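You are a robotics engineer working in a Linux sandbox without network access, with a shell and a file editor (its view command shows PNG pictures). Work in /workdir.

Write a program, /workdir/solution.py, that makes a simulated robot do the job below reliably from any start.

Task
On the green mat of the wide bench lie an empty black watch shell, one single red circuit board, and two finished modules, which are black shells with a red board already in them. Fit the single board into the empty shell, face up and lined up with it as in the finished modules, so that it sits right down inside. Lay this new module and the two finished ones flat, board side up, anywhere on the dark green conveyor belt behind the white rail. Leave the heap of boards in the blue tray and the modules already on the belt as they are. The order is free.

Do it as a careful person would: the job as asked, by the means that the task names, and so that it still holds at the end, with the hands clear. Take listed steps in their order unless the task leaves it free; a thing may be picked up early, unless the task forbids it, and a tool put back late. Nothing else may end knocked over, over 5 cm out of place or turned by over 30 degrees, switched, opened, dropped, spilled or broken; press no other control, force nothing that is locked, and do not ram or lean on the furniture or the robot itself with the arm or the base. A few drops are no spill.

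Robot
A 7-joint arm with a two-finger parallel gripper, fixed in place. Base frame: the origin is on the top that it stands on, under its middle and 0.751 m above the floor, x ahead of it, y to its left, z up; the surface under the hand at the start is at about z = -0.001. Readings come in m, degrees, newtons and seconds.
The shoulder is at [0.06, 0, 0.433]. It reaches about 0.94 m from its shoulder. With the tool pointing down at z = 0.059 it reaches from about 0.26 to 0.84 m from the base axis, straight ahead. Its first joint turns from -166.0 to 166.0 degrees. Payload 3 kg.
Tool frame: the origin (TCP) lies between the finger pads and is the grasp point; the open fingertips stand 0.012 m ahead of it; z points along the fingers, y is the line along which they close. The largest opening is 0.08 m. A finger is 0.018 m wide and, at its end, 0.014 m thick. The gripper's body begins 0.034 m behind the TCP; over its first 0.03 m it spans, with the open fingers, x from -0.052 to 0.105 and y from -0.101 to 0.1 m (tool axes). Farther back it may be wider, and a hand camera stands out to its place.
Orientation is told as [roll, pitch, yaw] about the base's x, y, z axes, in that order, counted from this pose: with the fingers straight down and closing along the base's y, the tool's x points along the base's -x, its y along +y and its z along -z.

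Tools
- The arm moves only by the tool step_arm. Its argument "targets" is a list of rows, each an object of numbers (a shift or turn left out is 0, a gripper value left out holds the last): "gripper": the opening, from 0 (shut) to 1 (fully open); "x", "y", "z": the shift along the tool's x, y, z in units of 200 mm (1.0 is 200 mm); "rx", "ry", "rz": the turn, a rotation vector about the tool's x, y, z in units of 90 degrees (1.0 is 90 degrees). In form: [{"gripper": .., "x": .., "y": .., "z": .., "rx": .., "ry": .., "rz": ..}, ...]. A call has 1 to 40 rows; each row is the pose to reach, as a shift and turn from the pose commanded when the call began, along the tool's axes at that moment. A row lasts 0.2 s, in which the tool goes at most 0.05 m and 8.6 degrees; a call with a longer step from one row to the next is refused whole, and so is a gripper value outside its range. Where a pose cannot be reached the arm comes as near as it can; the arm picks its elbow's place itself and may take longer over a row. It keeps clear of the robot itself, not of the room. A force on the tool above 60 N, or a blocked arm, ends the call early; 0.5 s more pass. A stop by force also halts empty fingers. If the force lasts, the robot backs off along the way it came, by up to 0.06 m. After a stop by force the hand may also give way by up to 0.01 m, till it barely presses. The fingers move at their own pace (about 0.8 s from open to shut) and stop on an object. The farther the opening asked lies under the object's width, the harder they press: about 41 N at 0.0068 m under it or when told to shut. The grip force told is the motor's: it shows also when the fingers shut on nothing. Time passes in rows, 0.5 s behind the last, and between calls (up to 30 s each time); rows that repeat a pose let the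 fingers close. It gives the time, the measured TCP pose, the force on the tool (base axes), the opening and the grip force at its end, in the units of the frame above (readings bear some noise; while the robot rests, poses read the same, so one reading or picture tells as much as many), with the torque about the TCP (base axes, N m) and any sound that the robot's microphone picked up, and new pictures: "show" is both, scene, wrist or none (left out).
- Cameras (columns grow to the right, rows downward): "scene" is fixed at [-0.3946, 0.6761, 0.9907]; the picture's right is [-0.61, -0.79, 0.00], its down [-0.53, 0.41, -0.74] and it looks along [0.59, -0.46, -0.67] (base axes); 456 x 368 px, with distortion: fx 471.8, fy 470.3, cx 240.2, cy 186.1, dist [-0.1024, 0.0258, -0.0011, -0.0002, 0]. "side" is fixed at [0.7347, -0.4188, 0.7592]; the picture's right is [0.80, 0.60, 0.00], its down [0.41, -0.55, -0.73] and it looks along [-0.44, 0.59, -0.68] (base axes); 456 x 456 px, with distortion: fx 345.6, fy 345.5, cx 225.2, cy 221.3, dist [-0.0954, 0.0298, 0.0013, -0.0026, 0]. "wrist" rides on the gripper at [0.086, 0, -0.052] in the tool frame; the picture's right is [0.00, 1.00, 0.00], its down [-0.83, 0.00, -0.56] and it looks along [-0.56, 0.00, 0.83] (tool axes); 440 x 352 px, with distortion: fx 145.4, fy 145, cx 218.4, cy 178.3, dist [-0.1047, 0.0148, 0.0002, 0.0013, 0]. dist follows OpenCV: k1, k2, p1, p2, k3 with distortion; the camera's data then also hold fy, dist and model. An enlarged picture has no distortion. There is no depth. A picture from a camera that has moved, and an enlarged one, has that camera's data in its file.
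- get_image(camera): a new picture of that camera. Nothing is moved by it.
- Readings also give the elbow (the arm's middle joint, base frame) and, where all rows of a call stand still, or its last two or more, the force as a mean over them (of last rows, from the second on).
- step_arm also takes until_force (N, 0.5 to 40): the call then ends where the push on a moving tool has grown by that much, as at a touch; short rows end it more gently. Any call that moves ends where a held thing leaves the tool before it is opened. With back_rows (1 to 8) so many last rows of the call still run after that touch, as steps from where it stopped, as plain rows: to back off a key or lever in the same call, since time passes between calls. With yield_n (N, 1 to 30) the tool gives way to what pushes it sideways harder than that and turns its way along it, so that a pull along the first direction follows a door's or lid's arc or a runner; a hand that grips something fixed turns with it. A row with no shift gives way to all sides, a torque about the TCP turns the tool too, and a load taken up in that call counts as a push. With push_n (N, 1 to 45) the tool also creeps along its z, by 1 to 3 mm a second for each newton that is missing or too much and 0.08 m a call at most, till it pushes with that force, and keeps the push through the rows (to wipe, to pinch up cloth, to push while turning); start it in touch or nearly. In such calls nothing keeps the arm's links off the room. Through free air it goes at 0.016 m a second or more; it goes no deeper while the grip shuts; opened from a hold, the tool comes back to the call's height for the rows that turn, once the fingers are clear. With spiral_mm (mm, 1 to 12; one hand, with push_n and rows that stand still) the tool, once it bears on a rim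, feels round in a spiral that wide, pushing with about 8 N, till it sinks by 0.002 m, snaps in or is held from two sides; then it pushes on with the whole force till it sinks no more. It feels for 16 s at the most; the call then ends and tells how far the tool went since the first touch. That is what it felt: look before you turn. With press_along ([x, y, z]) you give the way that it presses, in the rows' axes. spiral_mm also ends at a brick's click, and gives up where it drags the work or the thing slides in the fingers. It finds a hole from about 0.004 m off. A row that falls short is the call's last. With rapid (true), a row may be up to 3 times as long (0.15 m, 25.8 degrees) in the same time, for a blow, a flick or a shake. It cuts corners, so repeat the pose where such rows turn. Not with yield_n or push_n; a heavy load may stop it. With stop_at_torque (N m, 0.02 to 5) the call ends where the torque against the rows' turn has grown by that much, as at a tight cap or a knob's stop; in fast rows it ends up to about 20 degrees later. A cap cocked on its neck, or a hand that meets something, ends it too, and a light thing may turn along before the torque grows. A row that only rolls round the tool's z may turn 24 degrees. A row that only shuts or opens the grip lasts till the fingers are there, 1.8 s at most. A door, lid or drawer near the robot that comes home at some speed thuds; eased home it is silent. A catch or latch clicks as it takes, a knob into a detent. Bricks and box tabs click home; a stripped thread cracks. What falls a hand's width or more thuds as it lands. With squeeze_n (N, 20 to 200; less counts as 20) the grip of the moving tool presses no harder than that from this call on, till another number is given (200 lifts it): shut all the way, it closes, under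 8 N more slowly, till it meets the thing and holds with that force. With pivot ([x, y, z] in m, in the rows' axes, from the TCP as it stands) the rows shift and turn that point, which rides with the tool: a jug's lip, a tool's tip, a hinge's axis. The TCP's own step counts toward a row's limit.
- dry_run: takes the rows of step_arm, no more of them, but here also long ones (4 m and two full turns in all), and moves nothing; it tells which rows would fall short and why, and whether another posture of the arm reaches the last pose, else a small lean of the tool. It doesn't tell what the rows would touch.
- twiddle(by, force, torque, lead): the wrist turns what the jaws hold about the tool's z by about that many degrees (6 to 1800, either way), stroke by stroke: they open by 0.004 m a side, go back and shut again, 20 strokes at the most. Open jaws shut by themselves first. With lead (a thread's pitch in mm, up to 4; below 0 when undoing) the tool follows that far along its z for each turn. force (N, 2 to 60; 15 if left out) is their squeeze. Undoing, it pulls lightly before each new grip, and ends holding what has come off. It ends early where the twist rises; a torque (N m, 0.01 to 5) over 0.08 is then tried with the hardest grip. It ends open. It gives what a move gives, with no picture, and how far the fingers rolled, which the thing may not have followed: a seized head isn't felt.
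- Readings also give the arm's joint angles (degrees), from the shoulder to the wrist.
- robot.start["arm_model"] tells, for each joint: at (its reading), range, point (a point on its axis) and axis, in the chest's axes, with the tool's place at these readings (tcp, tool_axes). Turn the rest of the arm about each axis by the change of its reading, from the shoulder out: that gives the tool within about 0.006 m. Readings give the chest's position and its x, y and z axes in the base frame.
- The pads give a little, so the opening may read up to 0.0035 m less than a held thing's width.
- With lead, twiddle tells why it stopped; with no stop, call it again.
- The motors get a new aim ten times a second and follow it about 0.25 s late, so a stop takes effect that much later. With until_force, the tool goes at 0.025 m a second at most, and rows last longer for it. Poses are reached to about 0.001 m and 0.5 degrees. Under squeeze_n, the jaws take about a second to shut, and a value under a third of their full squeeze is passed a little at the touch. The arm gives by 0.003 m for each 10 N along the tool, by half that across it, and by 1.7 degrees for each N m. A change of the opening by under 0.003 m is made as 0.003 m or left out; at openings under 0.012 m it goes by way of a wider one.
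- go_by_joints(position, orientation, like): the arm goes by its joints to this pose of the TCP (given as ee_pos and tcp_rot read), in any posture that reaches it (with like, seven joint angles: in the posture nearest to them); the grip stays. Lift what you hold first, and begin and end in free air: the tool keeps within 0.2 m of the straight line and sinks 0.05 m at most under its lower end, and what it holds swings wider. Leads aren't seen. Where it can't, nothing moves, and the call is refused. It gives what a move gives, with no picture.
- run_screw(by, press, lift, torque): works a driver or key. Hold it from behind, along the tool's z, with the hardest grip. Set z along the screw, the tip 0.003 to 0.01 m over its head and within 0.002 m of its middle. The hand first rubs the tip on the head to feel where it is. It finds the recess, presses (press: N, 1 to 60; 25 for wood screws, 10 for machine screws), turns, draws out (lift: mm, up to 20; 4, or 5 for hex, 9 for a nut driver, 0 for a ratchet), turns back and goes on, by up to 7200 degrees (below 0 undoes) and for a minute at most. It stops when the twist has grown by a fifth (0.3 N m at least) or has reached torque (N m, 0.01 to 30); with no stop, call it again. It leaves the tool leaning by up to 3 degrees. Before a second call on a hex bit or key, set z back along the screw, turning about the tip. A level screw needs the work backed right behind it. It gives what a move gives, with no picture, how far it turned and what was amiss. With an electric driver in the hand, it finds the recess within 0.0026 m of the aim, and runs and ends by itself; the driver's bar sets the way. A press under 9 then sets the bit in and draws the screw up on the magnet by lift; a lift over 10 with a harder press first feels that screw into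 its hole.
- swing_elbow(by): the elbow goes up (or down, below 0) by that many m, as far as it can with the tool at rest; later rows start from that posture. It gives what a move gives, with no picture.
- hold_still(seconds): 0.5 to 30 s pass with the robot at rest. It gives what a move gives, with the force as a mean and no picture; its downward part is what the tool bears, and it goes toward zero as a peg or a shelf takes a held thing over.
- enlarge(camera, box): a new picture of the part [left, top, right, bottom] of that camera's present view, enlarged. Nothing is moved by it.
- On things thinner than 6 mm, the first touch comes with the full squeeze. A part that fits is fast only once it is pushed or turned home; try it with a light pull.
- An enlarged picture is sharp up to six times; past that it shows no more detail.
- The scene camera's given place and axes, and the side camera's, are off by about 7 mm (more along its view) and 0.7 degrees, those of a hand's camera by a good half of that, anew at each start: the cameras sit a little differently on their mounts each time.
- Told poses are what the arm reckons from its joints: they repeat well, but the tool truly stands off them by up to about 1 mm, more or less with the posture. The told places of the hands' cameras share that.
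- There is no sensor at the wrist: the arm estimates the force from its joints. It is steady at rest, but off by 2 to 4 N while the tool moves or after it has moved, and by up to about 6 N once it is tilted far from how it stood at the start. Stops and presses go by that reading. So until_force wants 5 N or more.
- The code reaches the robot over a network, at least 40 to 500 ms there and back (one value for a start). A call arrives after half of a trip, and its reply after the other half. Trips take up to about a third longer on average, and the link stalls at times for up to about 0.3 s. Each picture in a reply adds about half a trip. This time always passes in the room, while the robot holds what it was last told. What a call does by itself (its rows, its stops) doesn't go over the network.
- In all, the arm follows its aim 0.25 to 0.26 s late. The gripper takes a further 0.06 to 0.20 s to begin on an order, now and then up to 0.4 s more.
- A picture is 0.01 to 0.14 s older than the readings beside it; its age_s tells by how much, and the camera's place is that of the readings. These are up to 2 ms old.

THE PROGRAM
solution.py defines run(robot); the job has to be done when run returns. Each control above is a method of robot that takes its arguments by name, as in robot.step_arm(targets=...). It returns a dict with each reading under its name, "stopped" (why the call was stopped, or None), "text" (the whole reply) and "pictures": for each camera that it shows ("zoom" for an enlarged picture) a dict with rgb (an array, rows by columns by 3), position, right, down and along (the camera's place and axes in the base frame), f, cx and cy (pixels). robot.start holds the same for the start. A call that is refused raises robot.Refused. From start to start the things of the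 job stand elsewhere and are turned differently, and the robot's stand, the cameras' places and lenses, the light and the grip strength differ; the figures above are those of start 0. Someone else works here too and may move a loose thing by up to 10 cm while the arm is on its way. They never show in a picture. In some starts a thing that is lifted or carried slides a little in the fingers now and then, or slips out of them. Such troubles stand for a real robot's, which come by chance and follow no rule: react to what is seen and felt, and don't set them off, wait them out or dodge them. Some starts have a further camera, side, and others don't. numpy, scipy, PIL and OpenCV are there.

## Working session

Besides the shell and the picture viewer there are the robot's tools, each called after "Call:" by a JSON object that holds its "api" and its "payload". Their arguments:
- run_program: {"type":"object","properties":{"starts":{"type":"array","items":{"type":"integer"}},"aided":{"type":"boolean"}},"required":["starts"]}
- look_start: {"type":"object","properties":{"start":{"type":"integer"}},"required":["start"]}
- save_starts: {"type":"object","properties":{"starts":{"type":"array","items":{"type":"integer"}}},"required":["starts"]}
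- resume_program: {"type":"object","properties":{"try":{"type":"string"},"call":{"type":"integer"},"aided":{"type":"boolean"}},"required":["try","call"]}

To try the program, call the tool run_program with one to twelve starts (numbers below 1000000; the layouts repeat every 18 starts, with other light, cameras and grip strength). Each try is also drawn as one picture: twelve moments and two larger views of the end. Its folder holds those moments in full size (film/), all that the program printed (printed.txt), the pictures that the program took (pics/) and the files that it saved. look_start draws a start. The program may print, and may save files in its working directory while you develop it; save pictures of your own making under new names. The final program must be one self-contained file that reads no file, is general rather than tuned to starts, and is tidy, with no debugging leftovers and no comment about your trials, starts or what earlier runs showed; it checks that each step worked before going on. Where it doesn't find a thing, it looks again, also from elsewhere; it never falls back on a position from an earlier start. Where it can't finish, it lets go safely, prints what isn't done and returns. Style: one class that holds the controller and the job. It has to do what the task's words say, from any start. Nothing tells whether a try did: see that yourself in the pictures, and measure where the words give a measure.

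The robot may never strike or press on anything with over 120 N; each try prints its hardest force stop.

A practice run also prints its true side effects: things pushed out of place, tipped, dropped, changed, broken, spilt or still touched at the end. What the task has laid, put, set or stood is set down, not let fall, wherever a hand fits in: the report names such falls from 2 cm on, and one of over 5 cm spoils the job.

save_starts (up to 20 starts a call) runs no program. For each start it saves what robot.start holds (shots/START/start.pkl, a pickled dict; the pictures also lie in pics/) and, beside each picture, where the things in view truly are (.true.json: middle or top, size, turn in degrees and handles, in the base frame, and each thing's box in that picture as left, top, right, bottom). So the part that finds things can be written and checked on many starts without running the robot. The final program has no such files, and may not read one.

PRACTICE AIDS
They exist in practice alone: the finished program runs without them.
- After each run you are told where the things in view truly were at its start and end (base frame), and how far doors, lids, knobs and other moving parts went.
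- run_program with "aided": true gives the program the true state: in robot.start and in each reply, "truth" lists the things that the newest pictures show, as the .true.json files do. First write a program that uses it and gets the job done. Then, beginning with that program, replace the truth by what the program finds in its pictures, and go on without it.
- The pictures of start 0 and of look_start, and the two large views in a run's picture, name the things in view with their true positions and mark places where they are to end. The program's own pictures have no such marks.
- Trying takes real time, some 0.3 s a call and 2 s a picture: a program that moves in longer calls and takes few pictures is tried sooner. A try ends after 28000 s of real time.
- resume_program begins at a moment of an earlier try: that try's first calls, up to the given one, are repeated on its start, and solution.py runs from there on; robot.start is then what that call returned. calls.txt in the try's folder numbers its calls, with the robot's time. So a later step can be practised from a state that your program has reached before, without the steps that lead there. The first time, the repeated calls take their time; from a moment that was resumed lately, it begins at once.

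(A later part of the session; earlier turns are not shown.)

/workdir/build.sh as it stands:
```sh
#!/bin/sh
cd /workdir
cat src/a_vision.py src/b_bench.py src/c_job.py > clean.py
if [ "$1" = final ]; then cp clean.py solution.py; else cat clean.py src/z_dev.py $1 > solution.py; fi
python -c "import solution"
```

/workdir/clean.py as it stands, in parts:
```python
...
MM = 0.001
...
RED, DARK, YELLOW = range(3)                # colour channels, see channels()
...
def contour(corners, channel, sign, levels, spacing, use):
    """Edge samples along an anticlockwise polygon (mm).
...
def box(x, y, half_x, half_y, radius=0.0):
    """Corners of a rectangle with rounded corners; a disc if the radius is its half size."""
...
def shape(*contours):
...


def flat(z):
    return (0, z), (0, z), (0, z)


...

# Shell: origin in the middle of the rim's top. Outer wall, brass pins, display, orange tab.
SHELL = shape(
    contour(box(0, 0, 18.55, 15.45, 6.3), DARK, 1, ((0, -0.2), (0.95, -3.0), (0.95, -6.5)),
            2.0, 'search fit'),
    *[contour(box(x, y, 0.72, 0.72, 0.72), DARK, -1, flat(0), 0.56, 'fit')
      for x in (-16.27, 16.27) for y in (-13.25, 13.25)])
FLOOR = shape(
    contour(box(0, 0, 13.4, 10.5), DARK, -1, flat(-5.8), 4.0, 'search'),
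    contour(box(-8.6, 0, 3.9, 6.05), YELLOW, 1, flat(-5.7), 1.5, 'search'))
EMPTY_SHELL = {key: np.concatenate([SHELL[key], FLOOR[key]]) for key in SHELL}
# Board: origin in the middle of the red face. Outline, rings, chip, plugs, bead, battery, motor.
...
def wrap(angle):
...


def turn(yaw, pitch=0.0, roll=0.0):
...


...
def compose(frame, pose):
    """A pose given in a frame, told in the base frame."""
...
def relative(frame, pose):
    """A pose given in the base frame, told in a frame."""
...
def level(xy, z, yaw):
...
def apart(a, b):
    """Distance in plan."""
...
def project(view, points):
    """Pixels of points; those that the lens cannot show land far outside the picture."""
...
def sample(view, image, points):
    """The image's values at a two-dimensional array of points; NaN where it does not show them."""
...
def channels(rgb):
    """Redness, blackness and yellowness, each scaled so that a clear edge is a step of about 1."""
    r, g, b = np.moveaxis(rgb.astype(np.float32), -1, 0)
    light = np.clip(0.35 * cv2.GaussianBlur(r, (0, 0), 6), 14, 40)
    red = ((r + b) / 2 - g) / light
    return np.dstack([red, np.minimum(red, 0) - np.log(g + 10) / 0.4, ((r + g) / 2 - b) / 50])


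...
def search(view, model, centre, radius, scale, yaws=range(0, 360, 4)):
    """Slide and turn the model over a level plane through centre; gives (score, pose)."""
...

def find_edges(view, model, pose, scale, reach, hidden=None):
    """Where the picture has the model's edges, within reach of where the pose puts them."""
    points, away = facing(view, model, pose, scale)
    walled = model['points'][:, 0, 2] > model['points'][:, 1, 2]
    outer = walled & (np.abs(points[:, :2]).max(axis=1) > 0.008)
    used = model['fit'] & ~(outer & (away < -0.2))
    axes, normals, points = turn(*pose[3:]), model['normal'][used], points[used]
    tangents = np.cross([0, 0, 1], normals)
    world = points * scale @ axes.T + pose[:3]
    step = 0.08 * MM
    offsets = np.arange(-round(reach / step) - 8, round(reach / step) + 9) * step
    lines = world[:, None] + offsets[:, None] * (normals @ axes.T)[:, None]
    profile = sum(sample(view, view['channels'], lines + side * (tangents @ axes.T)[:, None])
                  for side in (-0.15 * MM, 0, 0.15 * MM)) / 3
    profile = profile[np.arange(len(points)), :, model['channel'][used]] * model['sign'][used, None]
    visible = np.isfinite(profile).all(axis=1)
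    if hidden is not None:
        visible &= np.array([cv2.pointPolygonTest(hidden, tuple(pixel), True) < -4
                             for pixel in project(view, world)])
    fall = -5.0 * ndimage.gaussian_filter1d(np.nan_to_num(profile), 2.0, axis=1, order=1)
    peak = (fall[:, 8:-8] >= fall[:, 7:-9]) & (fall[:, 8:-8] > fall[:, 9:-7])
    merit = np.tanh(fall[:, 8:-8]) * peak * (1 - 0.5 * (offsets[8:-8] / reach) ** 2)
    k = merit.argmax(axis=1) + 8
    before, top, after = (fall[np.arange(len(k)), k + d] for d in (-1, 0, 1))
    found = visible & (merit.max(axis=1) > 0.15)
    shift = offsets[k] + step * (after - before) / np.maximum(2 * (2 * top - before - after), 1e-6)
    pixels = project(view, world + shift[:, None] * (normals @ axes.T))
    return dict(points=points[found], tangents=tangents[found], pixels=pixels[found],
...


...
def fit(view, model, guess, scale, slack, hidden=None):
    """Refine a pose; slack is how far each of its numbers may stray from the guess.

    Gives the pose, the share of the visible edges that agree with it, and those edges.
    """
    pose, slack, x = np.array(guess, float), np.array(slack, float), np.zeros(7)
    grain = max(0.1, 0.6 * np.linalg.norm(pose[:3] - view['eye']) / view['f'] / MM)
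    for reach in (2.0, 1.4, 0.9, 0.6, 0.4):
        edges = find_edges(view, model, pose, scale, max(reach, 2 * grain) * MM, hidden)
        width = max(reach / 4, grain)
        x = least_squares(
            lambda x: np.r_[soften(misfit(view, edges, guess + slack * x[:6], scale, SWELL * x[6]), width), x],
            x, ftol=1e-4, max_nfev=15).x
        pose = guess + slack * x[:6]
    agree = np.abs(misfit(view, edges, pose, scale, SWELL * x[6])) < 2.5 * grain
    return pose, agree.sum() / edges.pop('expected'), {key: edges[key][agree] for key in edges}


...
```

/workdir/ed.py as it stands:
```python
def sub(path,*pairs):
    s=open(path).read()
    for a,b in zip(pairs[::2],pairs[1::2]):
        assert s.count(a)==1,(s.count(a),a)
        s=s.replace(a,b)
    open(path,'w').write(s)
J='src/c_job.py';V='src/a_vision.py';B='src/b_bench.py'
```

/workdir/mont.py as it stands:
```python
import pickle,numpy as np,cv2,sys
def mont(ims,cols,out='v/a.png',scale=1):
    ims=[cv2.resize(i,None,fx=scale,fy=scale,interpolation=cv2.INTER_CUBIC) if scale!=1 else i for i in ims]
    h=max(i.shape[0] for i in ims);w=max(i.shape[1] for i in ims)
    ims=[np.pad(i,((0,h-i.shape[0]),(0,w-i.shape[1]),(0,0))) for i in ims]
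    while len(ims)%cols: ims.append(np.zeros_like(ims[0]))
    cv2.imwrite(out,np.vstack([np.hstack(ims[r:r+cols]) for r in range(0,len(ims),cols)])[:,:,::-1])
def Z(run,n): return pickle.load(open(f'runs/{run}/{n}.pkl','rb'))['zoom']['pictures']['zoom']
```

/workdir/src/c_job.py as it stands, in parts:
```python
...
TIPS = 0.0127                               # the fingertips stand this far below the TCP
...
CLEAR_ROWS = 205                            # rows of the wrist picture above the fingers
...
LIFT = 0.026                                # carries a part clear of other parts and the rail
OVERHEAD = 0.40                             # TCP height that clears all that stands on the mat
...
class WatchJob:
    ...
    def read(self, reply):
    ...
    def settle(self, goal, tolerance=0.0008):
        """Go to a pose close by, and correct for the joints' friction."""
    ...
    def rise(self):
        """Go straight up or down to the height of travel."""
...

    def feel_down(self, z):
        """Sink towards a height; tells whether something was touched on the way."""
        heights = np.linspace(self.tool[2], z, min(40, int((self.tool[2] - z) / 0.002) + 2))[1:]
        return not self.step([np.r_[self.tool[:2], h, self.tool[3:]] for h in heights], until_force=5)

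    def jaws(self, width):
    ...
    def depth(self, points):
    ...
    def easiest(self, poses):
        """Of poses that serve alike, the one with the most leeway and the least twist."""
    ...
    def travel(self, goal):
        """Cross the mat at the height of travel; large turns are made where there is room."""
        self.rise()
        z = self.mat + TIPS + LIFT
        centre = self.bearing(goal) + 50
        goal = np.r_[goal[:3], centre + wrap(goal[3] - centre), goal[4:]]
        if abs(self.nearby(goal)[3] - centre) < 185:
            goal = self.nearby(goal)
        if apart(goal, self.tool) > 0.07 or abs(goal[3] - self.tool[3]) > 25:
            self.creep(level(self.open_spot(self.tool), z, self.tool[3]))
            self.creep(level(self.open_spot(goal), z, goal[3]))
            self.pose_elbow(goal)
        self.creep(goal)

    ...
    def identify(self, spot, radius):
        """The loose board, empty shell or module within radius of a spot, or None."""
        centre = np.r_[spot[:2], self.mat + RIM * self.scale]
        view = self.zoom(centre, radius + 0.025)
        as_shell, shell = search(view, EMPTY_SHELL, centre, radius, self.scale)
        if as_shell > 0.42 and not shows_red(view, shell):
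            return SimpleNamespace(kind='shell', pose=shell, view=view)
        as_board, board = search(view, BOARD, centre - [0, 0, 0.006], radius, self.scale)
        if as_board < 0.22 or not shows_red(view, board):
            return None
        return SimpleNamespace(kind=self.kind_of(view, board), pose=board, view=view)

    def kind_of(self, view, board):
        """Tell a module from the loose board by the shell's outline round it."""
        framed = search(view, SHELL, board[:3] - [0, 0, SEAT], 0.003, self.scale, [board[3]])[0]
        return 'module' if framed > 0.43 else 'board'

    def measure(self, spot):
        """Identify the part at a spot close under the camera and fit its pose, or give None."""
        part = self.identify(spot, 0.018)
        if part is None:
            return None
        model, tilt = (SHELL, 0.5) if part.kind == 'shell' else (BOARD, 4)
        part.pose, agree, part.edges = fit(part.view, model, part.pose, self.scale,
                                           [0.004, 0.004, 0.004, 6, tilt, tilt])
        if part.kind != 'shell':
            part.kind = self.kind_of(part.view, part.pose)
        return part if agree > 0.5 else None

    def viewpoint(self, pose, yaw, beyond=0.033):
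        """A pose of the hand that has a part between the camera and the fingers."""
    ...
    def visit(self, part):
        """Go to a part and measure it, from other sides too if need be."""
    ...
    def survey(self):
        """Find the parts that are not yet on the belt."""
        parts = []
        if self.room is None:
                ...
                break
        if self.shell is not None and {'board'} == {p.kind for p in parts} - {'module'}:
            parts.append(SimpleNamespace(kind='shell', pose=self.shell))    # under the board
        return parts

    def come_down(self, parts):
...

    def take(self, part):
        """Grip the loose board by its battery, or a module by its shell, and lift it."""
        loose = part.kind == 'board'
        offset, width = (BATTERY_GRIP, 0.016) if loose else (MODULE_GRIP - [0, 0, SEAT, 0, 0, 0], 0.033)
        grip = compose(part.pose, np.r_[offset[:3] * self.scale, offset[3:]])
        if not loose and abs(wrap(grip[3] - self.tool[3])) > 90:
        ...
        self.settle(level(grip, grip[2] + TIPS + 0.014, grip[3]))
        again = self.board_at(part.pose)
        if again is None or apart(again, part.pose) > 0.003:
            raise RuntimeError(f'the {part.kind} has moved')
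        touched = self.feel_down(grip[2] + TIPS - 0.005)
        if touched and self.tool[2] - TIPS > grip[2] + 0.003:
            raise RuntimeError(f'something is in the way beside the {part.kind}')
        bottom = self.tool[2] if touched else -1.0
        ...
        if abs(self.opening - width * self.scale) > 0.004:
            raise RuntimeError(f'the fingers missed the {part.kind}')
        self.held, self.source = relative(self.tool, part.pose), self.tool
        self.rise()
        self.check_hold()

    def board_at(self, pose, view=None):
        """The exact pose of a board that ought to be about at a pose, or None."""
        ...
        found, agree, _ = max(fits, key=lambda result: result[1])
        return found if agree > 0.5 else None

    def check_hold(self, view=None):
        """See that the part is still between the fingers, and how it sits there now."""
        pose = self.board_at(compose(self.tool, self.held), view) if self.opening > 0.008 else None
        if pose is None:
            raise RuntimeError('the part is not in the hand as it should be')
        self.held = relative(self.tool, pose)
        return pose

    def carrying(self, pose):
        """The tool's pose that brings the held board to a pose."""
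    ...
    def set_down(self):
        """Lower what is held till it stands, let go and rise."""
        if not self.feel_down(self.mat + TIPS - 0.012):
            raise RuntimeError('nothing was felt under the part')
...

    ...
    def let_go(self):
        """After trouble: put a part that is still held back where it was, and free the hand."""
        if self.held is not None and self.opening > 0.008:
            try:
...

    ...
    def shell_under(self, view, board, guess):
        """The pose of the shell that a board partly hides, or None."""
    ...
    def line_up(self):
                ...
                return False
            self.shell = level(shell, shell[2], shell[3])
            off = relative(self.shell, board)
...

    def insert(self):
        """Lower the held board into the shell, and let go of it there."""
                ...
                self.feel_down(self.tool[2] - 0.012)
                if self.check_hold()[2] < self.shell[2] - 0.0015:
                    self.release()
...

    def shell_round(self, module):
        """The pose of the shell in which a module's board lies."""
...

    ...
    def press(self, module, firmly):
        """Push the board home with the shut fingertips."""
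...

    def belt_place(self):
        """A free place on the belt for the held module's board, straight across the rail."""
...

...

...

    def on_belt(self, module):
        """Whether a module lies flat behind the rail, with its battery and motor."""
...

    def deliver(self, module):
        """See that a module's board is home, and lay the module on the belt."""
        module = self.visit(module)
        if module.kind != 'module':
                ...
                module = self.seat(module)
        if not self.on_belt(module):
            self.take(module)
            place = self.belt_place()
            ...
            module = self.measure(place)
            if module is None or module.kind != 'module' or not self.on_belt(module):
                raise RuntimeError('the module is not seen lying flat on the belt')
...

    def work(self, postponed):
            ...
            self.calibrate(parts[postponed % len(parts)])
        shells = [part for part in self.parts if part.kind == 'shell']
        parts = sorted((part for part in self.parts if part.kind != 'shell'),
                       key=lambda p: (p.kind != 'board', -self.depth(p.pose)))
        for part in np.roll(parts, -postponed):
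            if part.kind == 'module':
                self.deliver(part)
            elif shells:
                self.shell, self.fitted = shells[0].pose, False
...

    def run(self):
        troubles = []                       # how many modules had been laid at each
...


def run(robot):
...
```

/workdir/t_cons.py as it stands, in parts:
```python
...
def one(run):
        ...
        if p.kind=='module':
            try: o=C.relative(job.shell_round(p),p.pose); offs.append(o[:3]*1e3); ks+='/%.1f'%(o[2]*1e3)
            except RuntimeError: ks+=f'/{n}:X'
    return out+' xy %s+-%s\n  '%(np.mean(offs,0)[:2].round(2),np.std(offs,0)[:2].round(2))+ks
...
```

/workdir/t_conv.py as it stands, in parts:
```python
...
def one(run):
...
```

```bash
cd /workdir && python - <<'E'
from ed import *
sub(V,"""# Shell: origin in the middle of the rim's top. Outer wall, brass pins, display, orange tab.
SHELL = shape(
    contour(box(0, 0, 18.55, 15.45, 6.3), DARK, 1, ((0, -0.2), (0.95, -3.0), (0.95, -6.5)),
            2.0, 'search fit'),
    *[contour(box(x, y, 0.72, 0.72, 0.72), DARK, -1, flat(0), 0.56, 'fit')
      for x in (-16.27, 16.27) for y in (-13.25, 13.25)])
""","""# Shell: origin in the middle of the rim's top. Brass pins, outer wall, display, orange tab.
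PINS = np.array([(x, y, 0) for x in (-16.27, 16.27) for y in (-13.25, 13.25)]) * MM
SHELL = shape(
    contour(box(0, 0, 18.55, 15.45, 6.3), DARK, 1, ((0, -0.2), (0.95, -3.0), (0.95, -6.5)),
            2.0, 'search fit'))
""",
"((r + g) / 2 - b) / 50","(np.minimum(r, g) - b) / 35",
"def find_edges(view, model, pose, scale, reach, hidden=None):",'''def uncovered(view, points, hidden):
    """Which points lie outside a polygon of the picture, if there is one."""
    return np.array([hidden is None or cv2.pointPolygonTest(hidden, tuple(pixel), True) < -4
                     for pixel in project(view, points)])


def find_pins(view, pose, scale, reach, hidden):
    """Where the picture has a shell's pins; each counts as eight edges that cross in its middle."""
    axes, step = turn(*pose[3:]), 0.08 * MM
    ticks = np.arange(-round(reach / step) - 25, round(reach / step) + 26) * step
    patch = np.stack(np.meshgrid(ticks, ticks, 0), -1)[:, :, 0] @ axes.T
    nearness = np.maximum(1 - np.sum(patch ** 2, axis=2) / (reach + MM) ** 2, 0)
    world = PINS * scale @ axes.T + pose[:3]
    visible = uncovered(view, world, hidden)
    found = visible.copy()
    for k in np.flatnonzero(visible):
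        brass = np.nan_to_num(sample(view, view['channels'], world[k] + patch)[..., YELLOW])
        spot = cv2.GaussianBlur(brass, (0, 0), 6) - cv2.GaussianBlur(brass, (0, 0), 12)
        merit = spot * (spot == ndimage.maximum_filter(spot, 5)) * nearness
        found[k] = merit.max() > 0.06
        world[k] += patch.reshape(-1, 3)[merit.argmax()]
    picks = np.repeat(np.flatnonzero(found), 8)
    return dict(points=PINS[picks], tangents=np.eye(3)[np.arange(len(picks)) % 2],
                pixels=project(view, world)[picks], outer=picks < 0), 8 * visible.sum()


def find_edges(view, model, pose, scale, reach, hidden):''',
"""    visible = np.isfinite(profile).all(axis=1)
    if hidden is not None:
        visible &= np.array([cv2.pointPolygonTest(hidden, tuple(pixel), True) < -4
                             for pixel in project(view, world)])
""","""    visible = np.isfinite(profile).all(axis=1) & uncovered(view, world, hidden)
""",
"""    return dict(points=points[found], tangents=tangents[found], pixels=pixels[found],
                outer=outer[used][found], expected=max(visible.sum(), used.sum() / 3))
""","""    return dict(points=points[found], tangents=tangents[found], pixels=pixels[found],
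                outer=outer[used][found]), max(visible.sum(), used.sum() / 3)
""",
"""        edges = find_edges(view, model, pose, scale, max(reach, 2 * grain) * MM, hidden)
""","""        edges, expected = find_edges(view, model, pose, scale, max(reach, 2 * grain) * MM, hidden)
        if model is SHELL:
            pins, more = find_pins(view, pose, scale, reach * MM, hidden)
            edges, expected = join(edges, pins), expected + more
""",
"edges.pop('expected')","expected",
"EMPTY_SHELL = {key: np.concatenate([SHELL[key], FLOOR[key]]) for key in SHELL}","EMPTY_SHELL = join(SHELL, FLOOR)",
"def flat(z):","def join(first, second):\n    return {key: np.concatenate([first[key], second[key]]) for key in first}\n\n\ndef flat(z):",
"width = max(reach / 4, grain)","width = max(reach ** 2 / 3, grain)")
E
./build.sh;export OMP_NUM_THREADS=1; R="009:0 009:1 009:2 009:3 009:5 009:12"; python t_conv.py $R;  python t_cons.py clean $R
```

```text
B:board_at 504 bad 0.00 med 0.01 agree good [0.34 0.62 0.82] bad [0.43 0.43 0.43]
B:measure 112 bad 0.00 med 0.08 agree good [0.72 0.76 0.87] bad 
S:measure 80 bad 0.00 med 0.05 agree good [0.95 0.96 0.97] bad 
S:shell_under 312 bad 0.15 med 0.24 agree good [0.57 0.72 0.85] bad [0.79 0.88 0.94]
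009:0 cal [-2.1 4.7 0.6|-0.1 -0.1 0.2] 1.003 xy [ 0.13 -0.05]+-[0.1  0.07]
   b2.2(0.34) s9.2 m6.1/-3.3 m5.0/-4.2 m4.8/-4.2 M5.1/-4.2 m4.4/-4.6 M4.4/-4.4 m4.7/-3.8 M4.8/-4.1
009:1 cal [1.7 3.0 -1.8|-0.2 -0.0 0.1] 1.001 xy [ 0.25 -0.04]+-[0.34 0.06]
   b1.8(0.35) s8.7 m5.7/-3.6 m4.4/-4.6 m4.0/-4.8 m4.1/-4.5 M4.2/-4.7 m3.9/-4.7 M4.6/-4.2 m4.3/-4.6 M4.7/-4.3 M4.2/-4.3
009:2 cal [3.1 4.2 -1.2|-0.1 0.0 0.1] 0.998 xy [0.05 0.01]+-[0.28 0.1 ]
   b1.8 b2.1(0.39) s9.1 s9.2 m5.9/-3.1 m5.0/-4.5 M4.8/-4.1 m4.6/-4.6 M4.7/-3.9 M4.3/-4.6 m4.7/-4.4 M5.1/-3.6 M4.0/-4.6 M4.5/-4.2
009:3 cal [3.3 1.1 -2.1|-0.0 0.0 0.1] 1.004 xy [-0.03 -0.  ]+-[0.15 0.08]
   b1.9 b2.0 s8.8 s8.9 m5.8/-3.2 m5.1/-3.9 M5.5/-3.8 m4.8/-4.6 M4.8/-4.6 M4.5/-4.4 m4.6/-4.2 m4.6/-4.3 m4.5/-4.2 M5.3/-4.1 M4.6/-4.5
009:5 cal [1.2 5.2 9.0|-0.1 -0.0 0.1] 1.012 xy [ 0.22 -0.03]+-[0.34 0.11]
   b2.6 s9.1 s9.0 s9.3 m6.1/-3.4 m5.1/-4.1 m4.7/-4.4 m4.8/-4.2 M4.8/-4.6 m5.0/-4.4 M5.7(0.50)/-4.1 M5.1/-4.1 m4.8/-3.6 M4.8(0.49)/-5.0 M4.7/-4.6 287:None M4.6/-4.6 358:None M4.5/-4.9 428:None M5.1/-4.3
009:12 cal [-0.7 1.0 2.8|-0.2 -0.2 0.4] 0.995 xy [ 0.15 -0.02]+-[0.24 0.03]
   b1.9 s8.9 m5.8/-2.9 m4.6/-3.9 M4.7/-4.5 m3.9/-4.4 B4.6(0.41) M4.7(0.52)/-4.0 m4.5/-4.1 M4.6/-4.5 B3.6(0.43) 214:None M4.4/-4.2 M4.4(0.53)/-4.3 M4.6(0.50)/-4.2 M4.2/-4.4 M4.1/-4.4
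```

```bash
cd /workdir && python - <<'E'
from ed import *
import re
s=open(J).read()
def cut(s,a,b,new):
    i=s.index(a); j=s.index(b,i); return s[:i]+new+s[j:]
s=cut(s,"    def shell_round(self","    def belt_place",'''    def press(self, module):
        """Push a module's board home with the shut fingertips, no harder than it takes."""
        self.jaws(0.0)
        pose = self.easiest([self.viewpoint(module.pose, module.pose[3] + a, 0) for a in (90, -90)])
        self.travel(self.viewpoint(module.pose, pose[3], 0.02))
        board = self.board_at(module.pose)
        if board is None or apart(board, module.pose) > 0.003:
            raise RuntimeError('the new module has moved')
        self.settle(pose, 0.002)
        self.settle(level(pose, board[2] + TIPS + 0.007, pose[3]), 0.0005)
        if not self.feel_down(board[2] + TIPS - 0.005):
            raise RuntimeError('the board was not felt')
        touch = self.tool
        for force in (22, 33, 45):
            self.step([np.r_[touch[:2], self.tool[2], touch[3:]]] * 8, push_n=force)
            self.fitted = self.tool[2] - TIPS - self.mat < HOME * self.scale
            if self.fitted and touch[2] - self.tool[2] > 0.001:
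                break
        self.rise()
        self.jaws(0.047)
        if not self.fitted:
            raise RuntimeError('the board does not go right down in the shell')

''')
s=cut(s,"    def deliver(self","        if not self.on_belt(module):\n            self.take",'''    def deliver(self, module):
        """Lay a module on the belt, unless it lies there already."""
''')
s=cut(s,"        shells = [part for","    def run(self)",'''        parts = sorted((part for part in self.parts if part.kind != 'shell'),
                       key=lambda p: (p.kind != 'board', -self.depth(p.pose)))
        for part in np.roll(parts, -postponed):
            self.deliver(self.complete(self.visit(part)))

''')
s=cut(s,"        if self.shell is not None and {'board'}","        return parts\n","")
s=s.replace("    def belt_place",'''    def complete(self, part):
        """Make a finished module of a part, as far as it is not one yet."""
        shells = [other.pose for other in self.parts if other.kind == 'shell']
        at_shell = self.shell is not None and apart(self.shell, part.pose) < 0.03
        if part.kind == 'board' and (shells or not self.fitted):
            if not shells and not at_shell:
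                raise RuntimeError('the empty shell is not to be seen')
            self.shell, self.fitted, at_shell = (shells + [self.shell])[0], False, True
            self.take(part.pose, loose=True)
            self.insert()
            self.parts = [other for other in self.parts if other.kind != 'shell']
            part = self.visit(SimpleNamespace(kind='module', pose=self.shell))
        if part.kind == 'shell' or (part.kind == 'board' and not self.fitted):
            raise RuntimeError('the board is not in its shell')
        proud = part.pose[2] - self.mat > (RIM + SEAT) * self.scale + 0.0008
        if self.shell is not None and not self.fitted and (at_shell or proud):
            self.press(part)
            part = self.visit(part)
            if part.kind != 'module':
                self.fitted = False
                raise RuntimeError('the pressed board is not lined up with its shell')
        return part

    def belt_place''')
open(J,'w').write(s)
sub(J,"RIM, SEAT, LOOSE = 0.0088, -0.0044, 0.0018  # rim over mat, seated board over rim, loose over mat\n",
"RIM, SEAT, LOOSE = 0.009, -0.0044, 0.0018   # rim over mat, seated board over rim, loose over mat\nHOME = 0.0067                               # fingertips on a seated board are lower than this\n",
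'''    def take(self, part):
        """Grip the loose board by its battery, or a module by its shell, and lift it."""
        loose = part.kind == 'board'
''','''    def take(self, pose, loose):
        """Grip the loose board by its battery, or a module by its shell, and lift it."""
''',
"grip = compose(part.pose,","grip = compose(pose,",
"""self.board_at(part.pose)
        if again is None or apart(again, part.pose) > 0.003:
            raise RuntimeError(f'the {part.kind} has moved')""","""self.board_at(pose)
        if again is None or apart(again, pose) > 0.003:
            raise RuntimeError('the part has moved')""",
"f'something is in the way beside the {part.kind}'","'something is in the way beside the part'",
"f'the fingers missed the {part.kind}'","'the fingers missed the part'",
"relative(self.tool, part.pose), self.tool","relative(self.tool, pose), self.tool",
"self.take(module)","self.take(module.pose, loose=False)",
"module is None or module.kind != 'module' or not","module is None or module.kind == 'shell' or not",
'''        return SimpleNamespace(kind=self.kind_of(view, board), pose=board, view=view)

    def kind_of(self, view, board):
        """Tell a module from the loose board by the shell's outline round it."""
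        framed = search(view, SHELL, board[:3] - [0, 0, SEAT], 0.003, self.scale, [board[3]])[0]
        return 'module' if framed > 0.43 else 'board'
''','''        framed = search(view, SHELL, board[:3] - [0, 0, SEAT], 0.003, self.scale, [board[3]])[0]
        return SimpleNamespace(kind='module' if framed > 0.52 else 'board', pose=board, view=view)
''',
"""            part.kind = self.kind_of(part.view, part.pose)
        return part if agree > 0.5 else None
""",'''            part.kind = 'module' if self.in_shell(part.view, part.pose) else 'board'
        return part if agree > 0.5 else None

    def in_shell(self, view, board):
        """Whether a board lies inside a shell, lined up with it."""
        shell = self.shell_under(view, board, compose(board, np.array([0, 0, -0.9 * SEAT, 0, 0, 0])))
        return shell is not None and apart(shell, board) < 0.0018 and abs(wrap(shell[3] - board[3])) < 4
''',
"""self.shell = level(shell, shell[2], shell[3])""","""self.shell = level(shell, self.shell[2], shell[3])""",
"return found if agree > 0.5 else None","return found if agree > 0.45 else None",
"def feel_down(self, z):","def feel_down(self, z, force=5):",
"for h in heights], until_force=5)","for h in heights], until_force=force)",
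"""        if not self.feel_down(self.mat + TIPS - 0.012):""","""        if not self.feel_down(self.mat + TIPS - 0.014, 8):""",
"""            self.feel_down(self.mat + TIPS - 0.012)""","""            self.feel_down(self.mat + TIPS - 0.014, 8)""",
"""            self.check_hold()
            self.settle(self.carrying(place), 0.002)""","""            self.check_hold(must_see=False)
            self.settle(self.carrying(place), 0.002)""",
"""        self.rise()
        self.check_hold()""","""        self.rise()
        self.check_hold(must_see=loose)""",
'''    def check_hold(self, view=None):
        """See that the part is still between the fingers, and how it sits there now."""
        pose = self.board_at(compose(self.tool, self.held), view) if self.opening > 0.008 else None
        if pose is None:
            raise RuntimeError('the part is not in the hand as it should be')
        self.held = relative(self.tool, pose)
''','''    def check_hold(self, view=None, must_see=True):
        """See how the part sits between the fingers now; gives its board's pose."""
        pose = self.board_at(compose(self.tool, self.held), view)
        if pose is not None:
            self.held = relative(self.tool, pose)
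        elif must_see:
            raise RuntimeError('the part is not in the hand as it should be')
''',
"if self.held is not None and self.opening > 0.008:","if self.held is not None:",
"if self.check_hold()[2] < self.shell[2] - 0.0015:","if self.check_hold()[2] < self.shell[2] - 0.0012:")
E
./build.sh; sed -i "s/job.shell_round(p)/job.shell_under(p.view,p.pose,p.pose+[0,0,.004,0,0,0])/; s/except RuntimeError/except TypeError/; /q:=C.search/d" t_cons.py; python t_cons.py clean 009:12 009:5; python lg.py 009:1 137 138;  python lg.py 009:5 57 75 | grep -v '^  ' | cut -c1-110
```

```text
009:12 cal [-0.7 1.0 2.8|-0.2 -0.2 0.4] 0.995 xy [ 0.29 -0.01]+-[0.22 0.06]
   b1.9 s8.9 m5.8/-2.8 m4.6/-3.9 M4.7/-4.5 m3.9/-4.3 M4.5/-4.0 M4.7/-3.7 m4.5/-4.1 M4.6/-4.5 M3.6/-4.4 214:None M4.4/-3.6 M4.4/-3.9 M4.6/-4.1 M4.2/-4.1 M4.1/-3.7
009:5 cal [1.2 5.2 9.0|-0.1 -0.0 0.1] 1.012 xy [ 0.29 -0.04]+-[0.31 0.11]
   b2.6 s9.1 s9.0 s9.3 m6.0/-3.1 m5.1/-4.0 m4.7/-4.3 m4.8/-4.3 M4.9/-4.7 m5.0/-4.3 M5.7/-4.0 M5.2/-3.6 m4.8/-3.3 M4.8/-4.8 M4.7/-4.7 287:None M4.6/-4.7 358:None M4.3/-4.9 428:None M5.1/-3.8
137 t200 step release/jaws  [576.5 411.2 0.5|43.7 0.8 0.3] o41.7 F [ 0 -1  1] q357 [ 14 -24   9]   
138 t201 step release/rise  [577.2 410.2 29.7|43.7 0.9 0.3] o41.7 F [1 0 0] q357 [ 15 -24   8]   
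57 t91 step insert/feel_down {'until_force': 5} [767.9 -5.1 14.8|68.5 1.0 -0.1] o15.6 F [0 0 2] q357 [ 12 -20 
59 t93 step work/insert  [767.8 -5.3 21.2|68.5 1.0 -0.1] o15.6 F [0 0 0] q357 [ 12 -20 -58]   
60 t94 step insert/line_up  [766.9 -6.3 24.7|67.7 0.3 -1.4] o15.6 F [ 0 -1  0] q357 [ 12 -20 -57]   
62 t96 step insert/line_up  [768.1 -4.7 20.2|68.2 -0.5 -1.6] o15.6 F [0 0 1] q357 [ 13 -20 -58]   
64 t98 step insert/feel_down {'until_force': 5} [768.9 -4.1 18.8|68.2 -0.5 -1.6] o15.6 F [ 0 -1  0] q357 [ 13 
66 t100 step work/insert  [768.7 -4.2 26.0|68.2 -0.5 -1.6] o15.6 F [ 0  0 -1] q357 [ 13 -20 -58]   
67 t101 step insert/line_up  [766.9 -4.4 24.0|68.7 -0.5 -1.0] o15.6 F [0 0 0] q357 [ 13 -20 -59]   
69 t103 step insert/line_up  [768.7 -4.1 19.5|68.4 -0.5 -1.9] o15.6 F [ 0 -1  2] q357 [ 12 -20 -58]   
70 t104 step insert/line_up  [766.7 -4.6 19.1|68.3 -0.5 -1.8] o15.6 F [ 1 -2  1] q357 [ 12 -20 -58]   
71 t105 step insert/line_up  [768.5 -5.3 19.2|68.3 -0.5 -1.9] o15.6 F [0 0 0] q357 [ 12 -20 -58]   
72 t106 step insert/line_up  [767.3 -4.8 19.1|68.4 -0.5 -1.9] o15.6 F [1 0 0] q357 [ 12 -20 -58]   
74 t109 step insert/feel_down {'until_force': 5} [768.0 -4.4 15.7|68.4 -0.4 -1.8] o15.6 F [1 0 3] q357 [ 12 -2
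```

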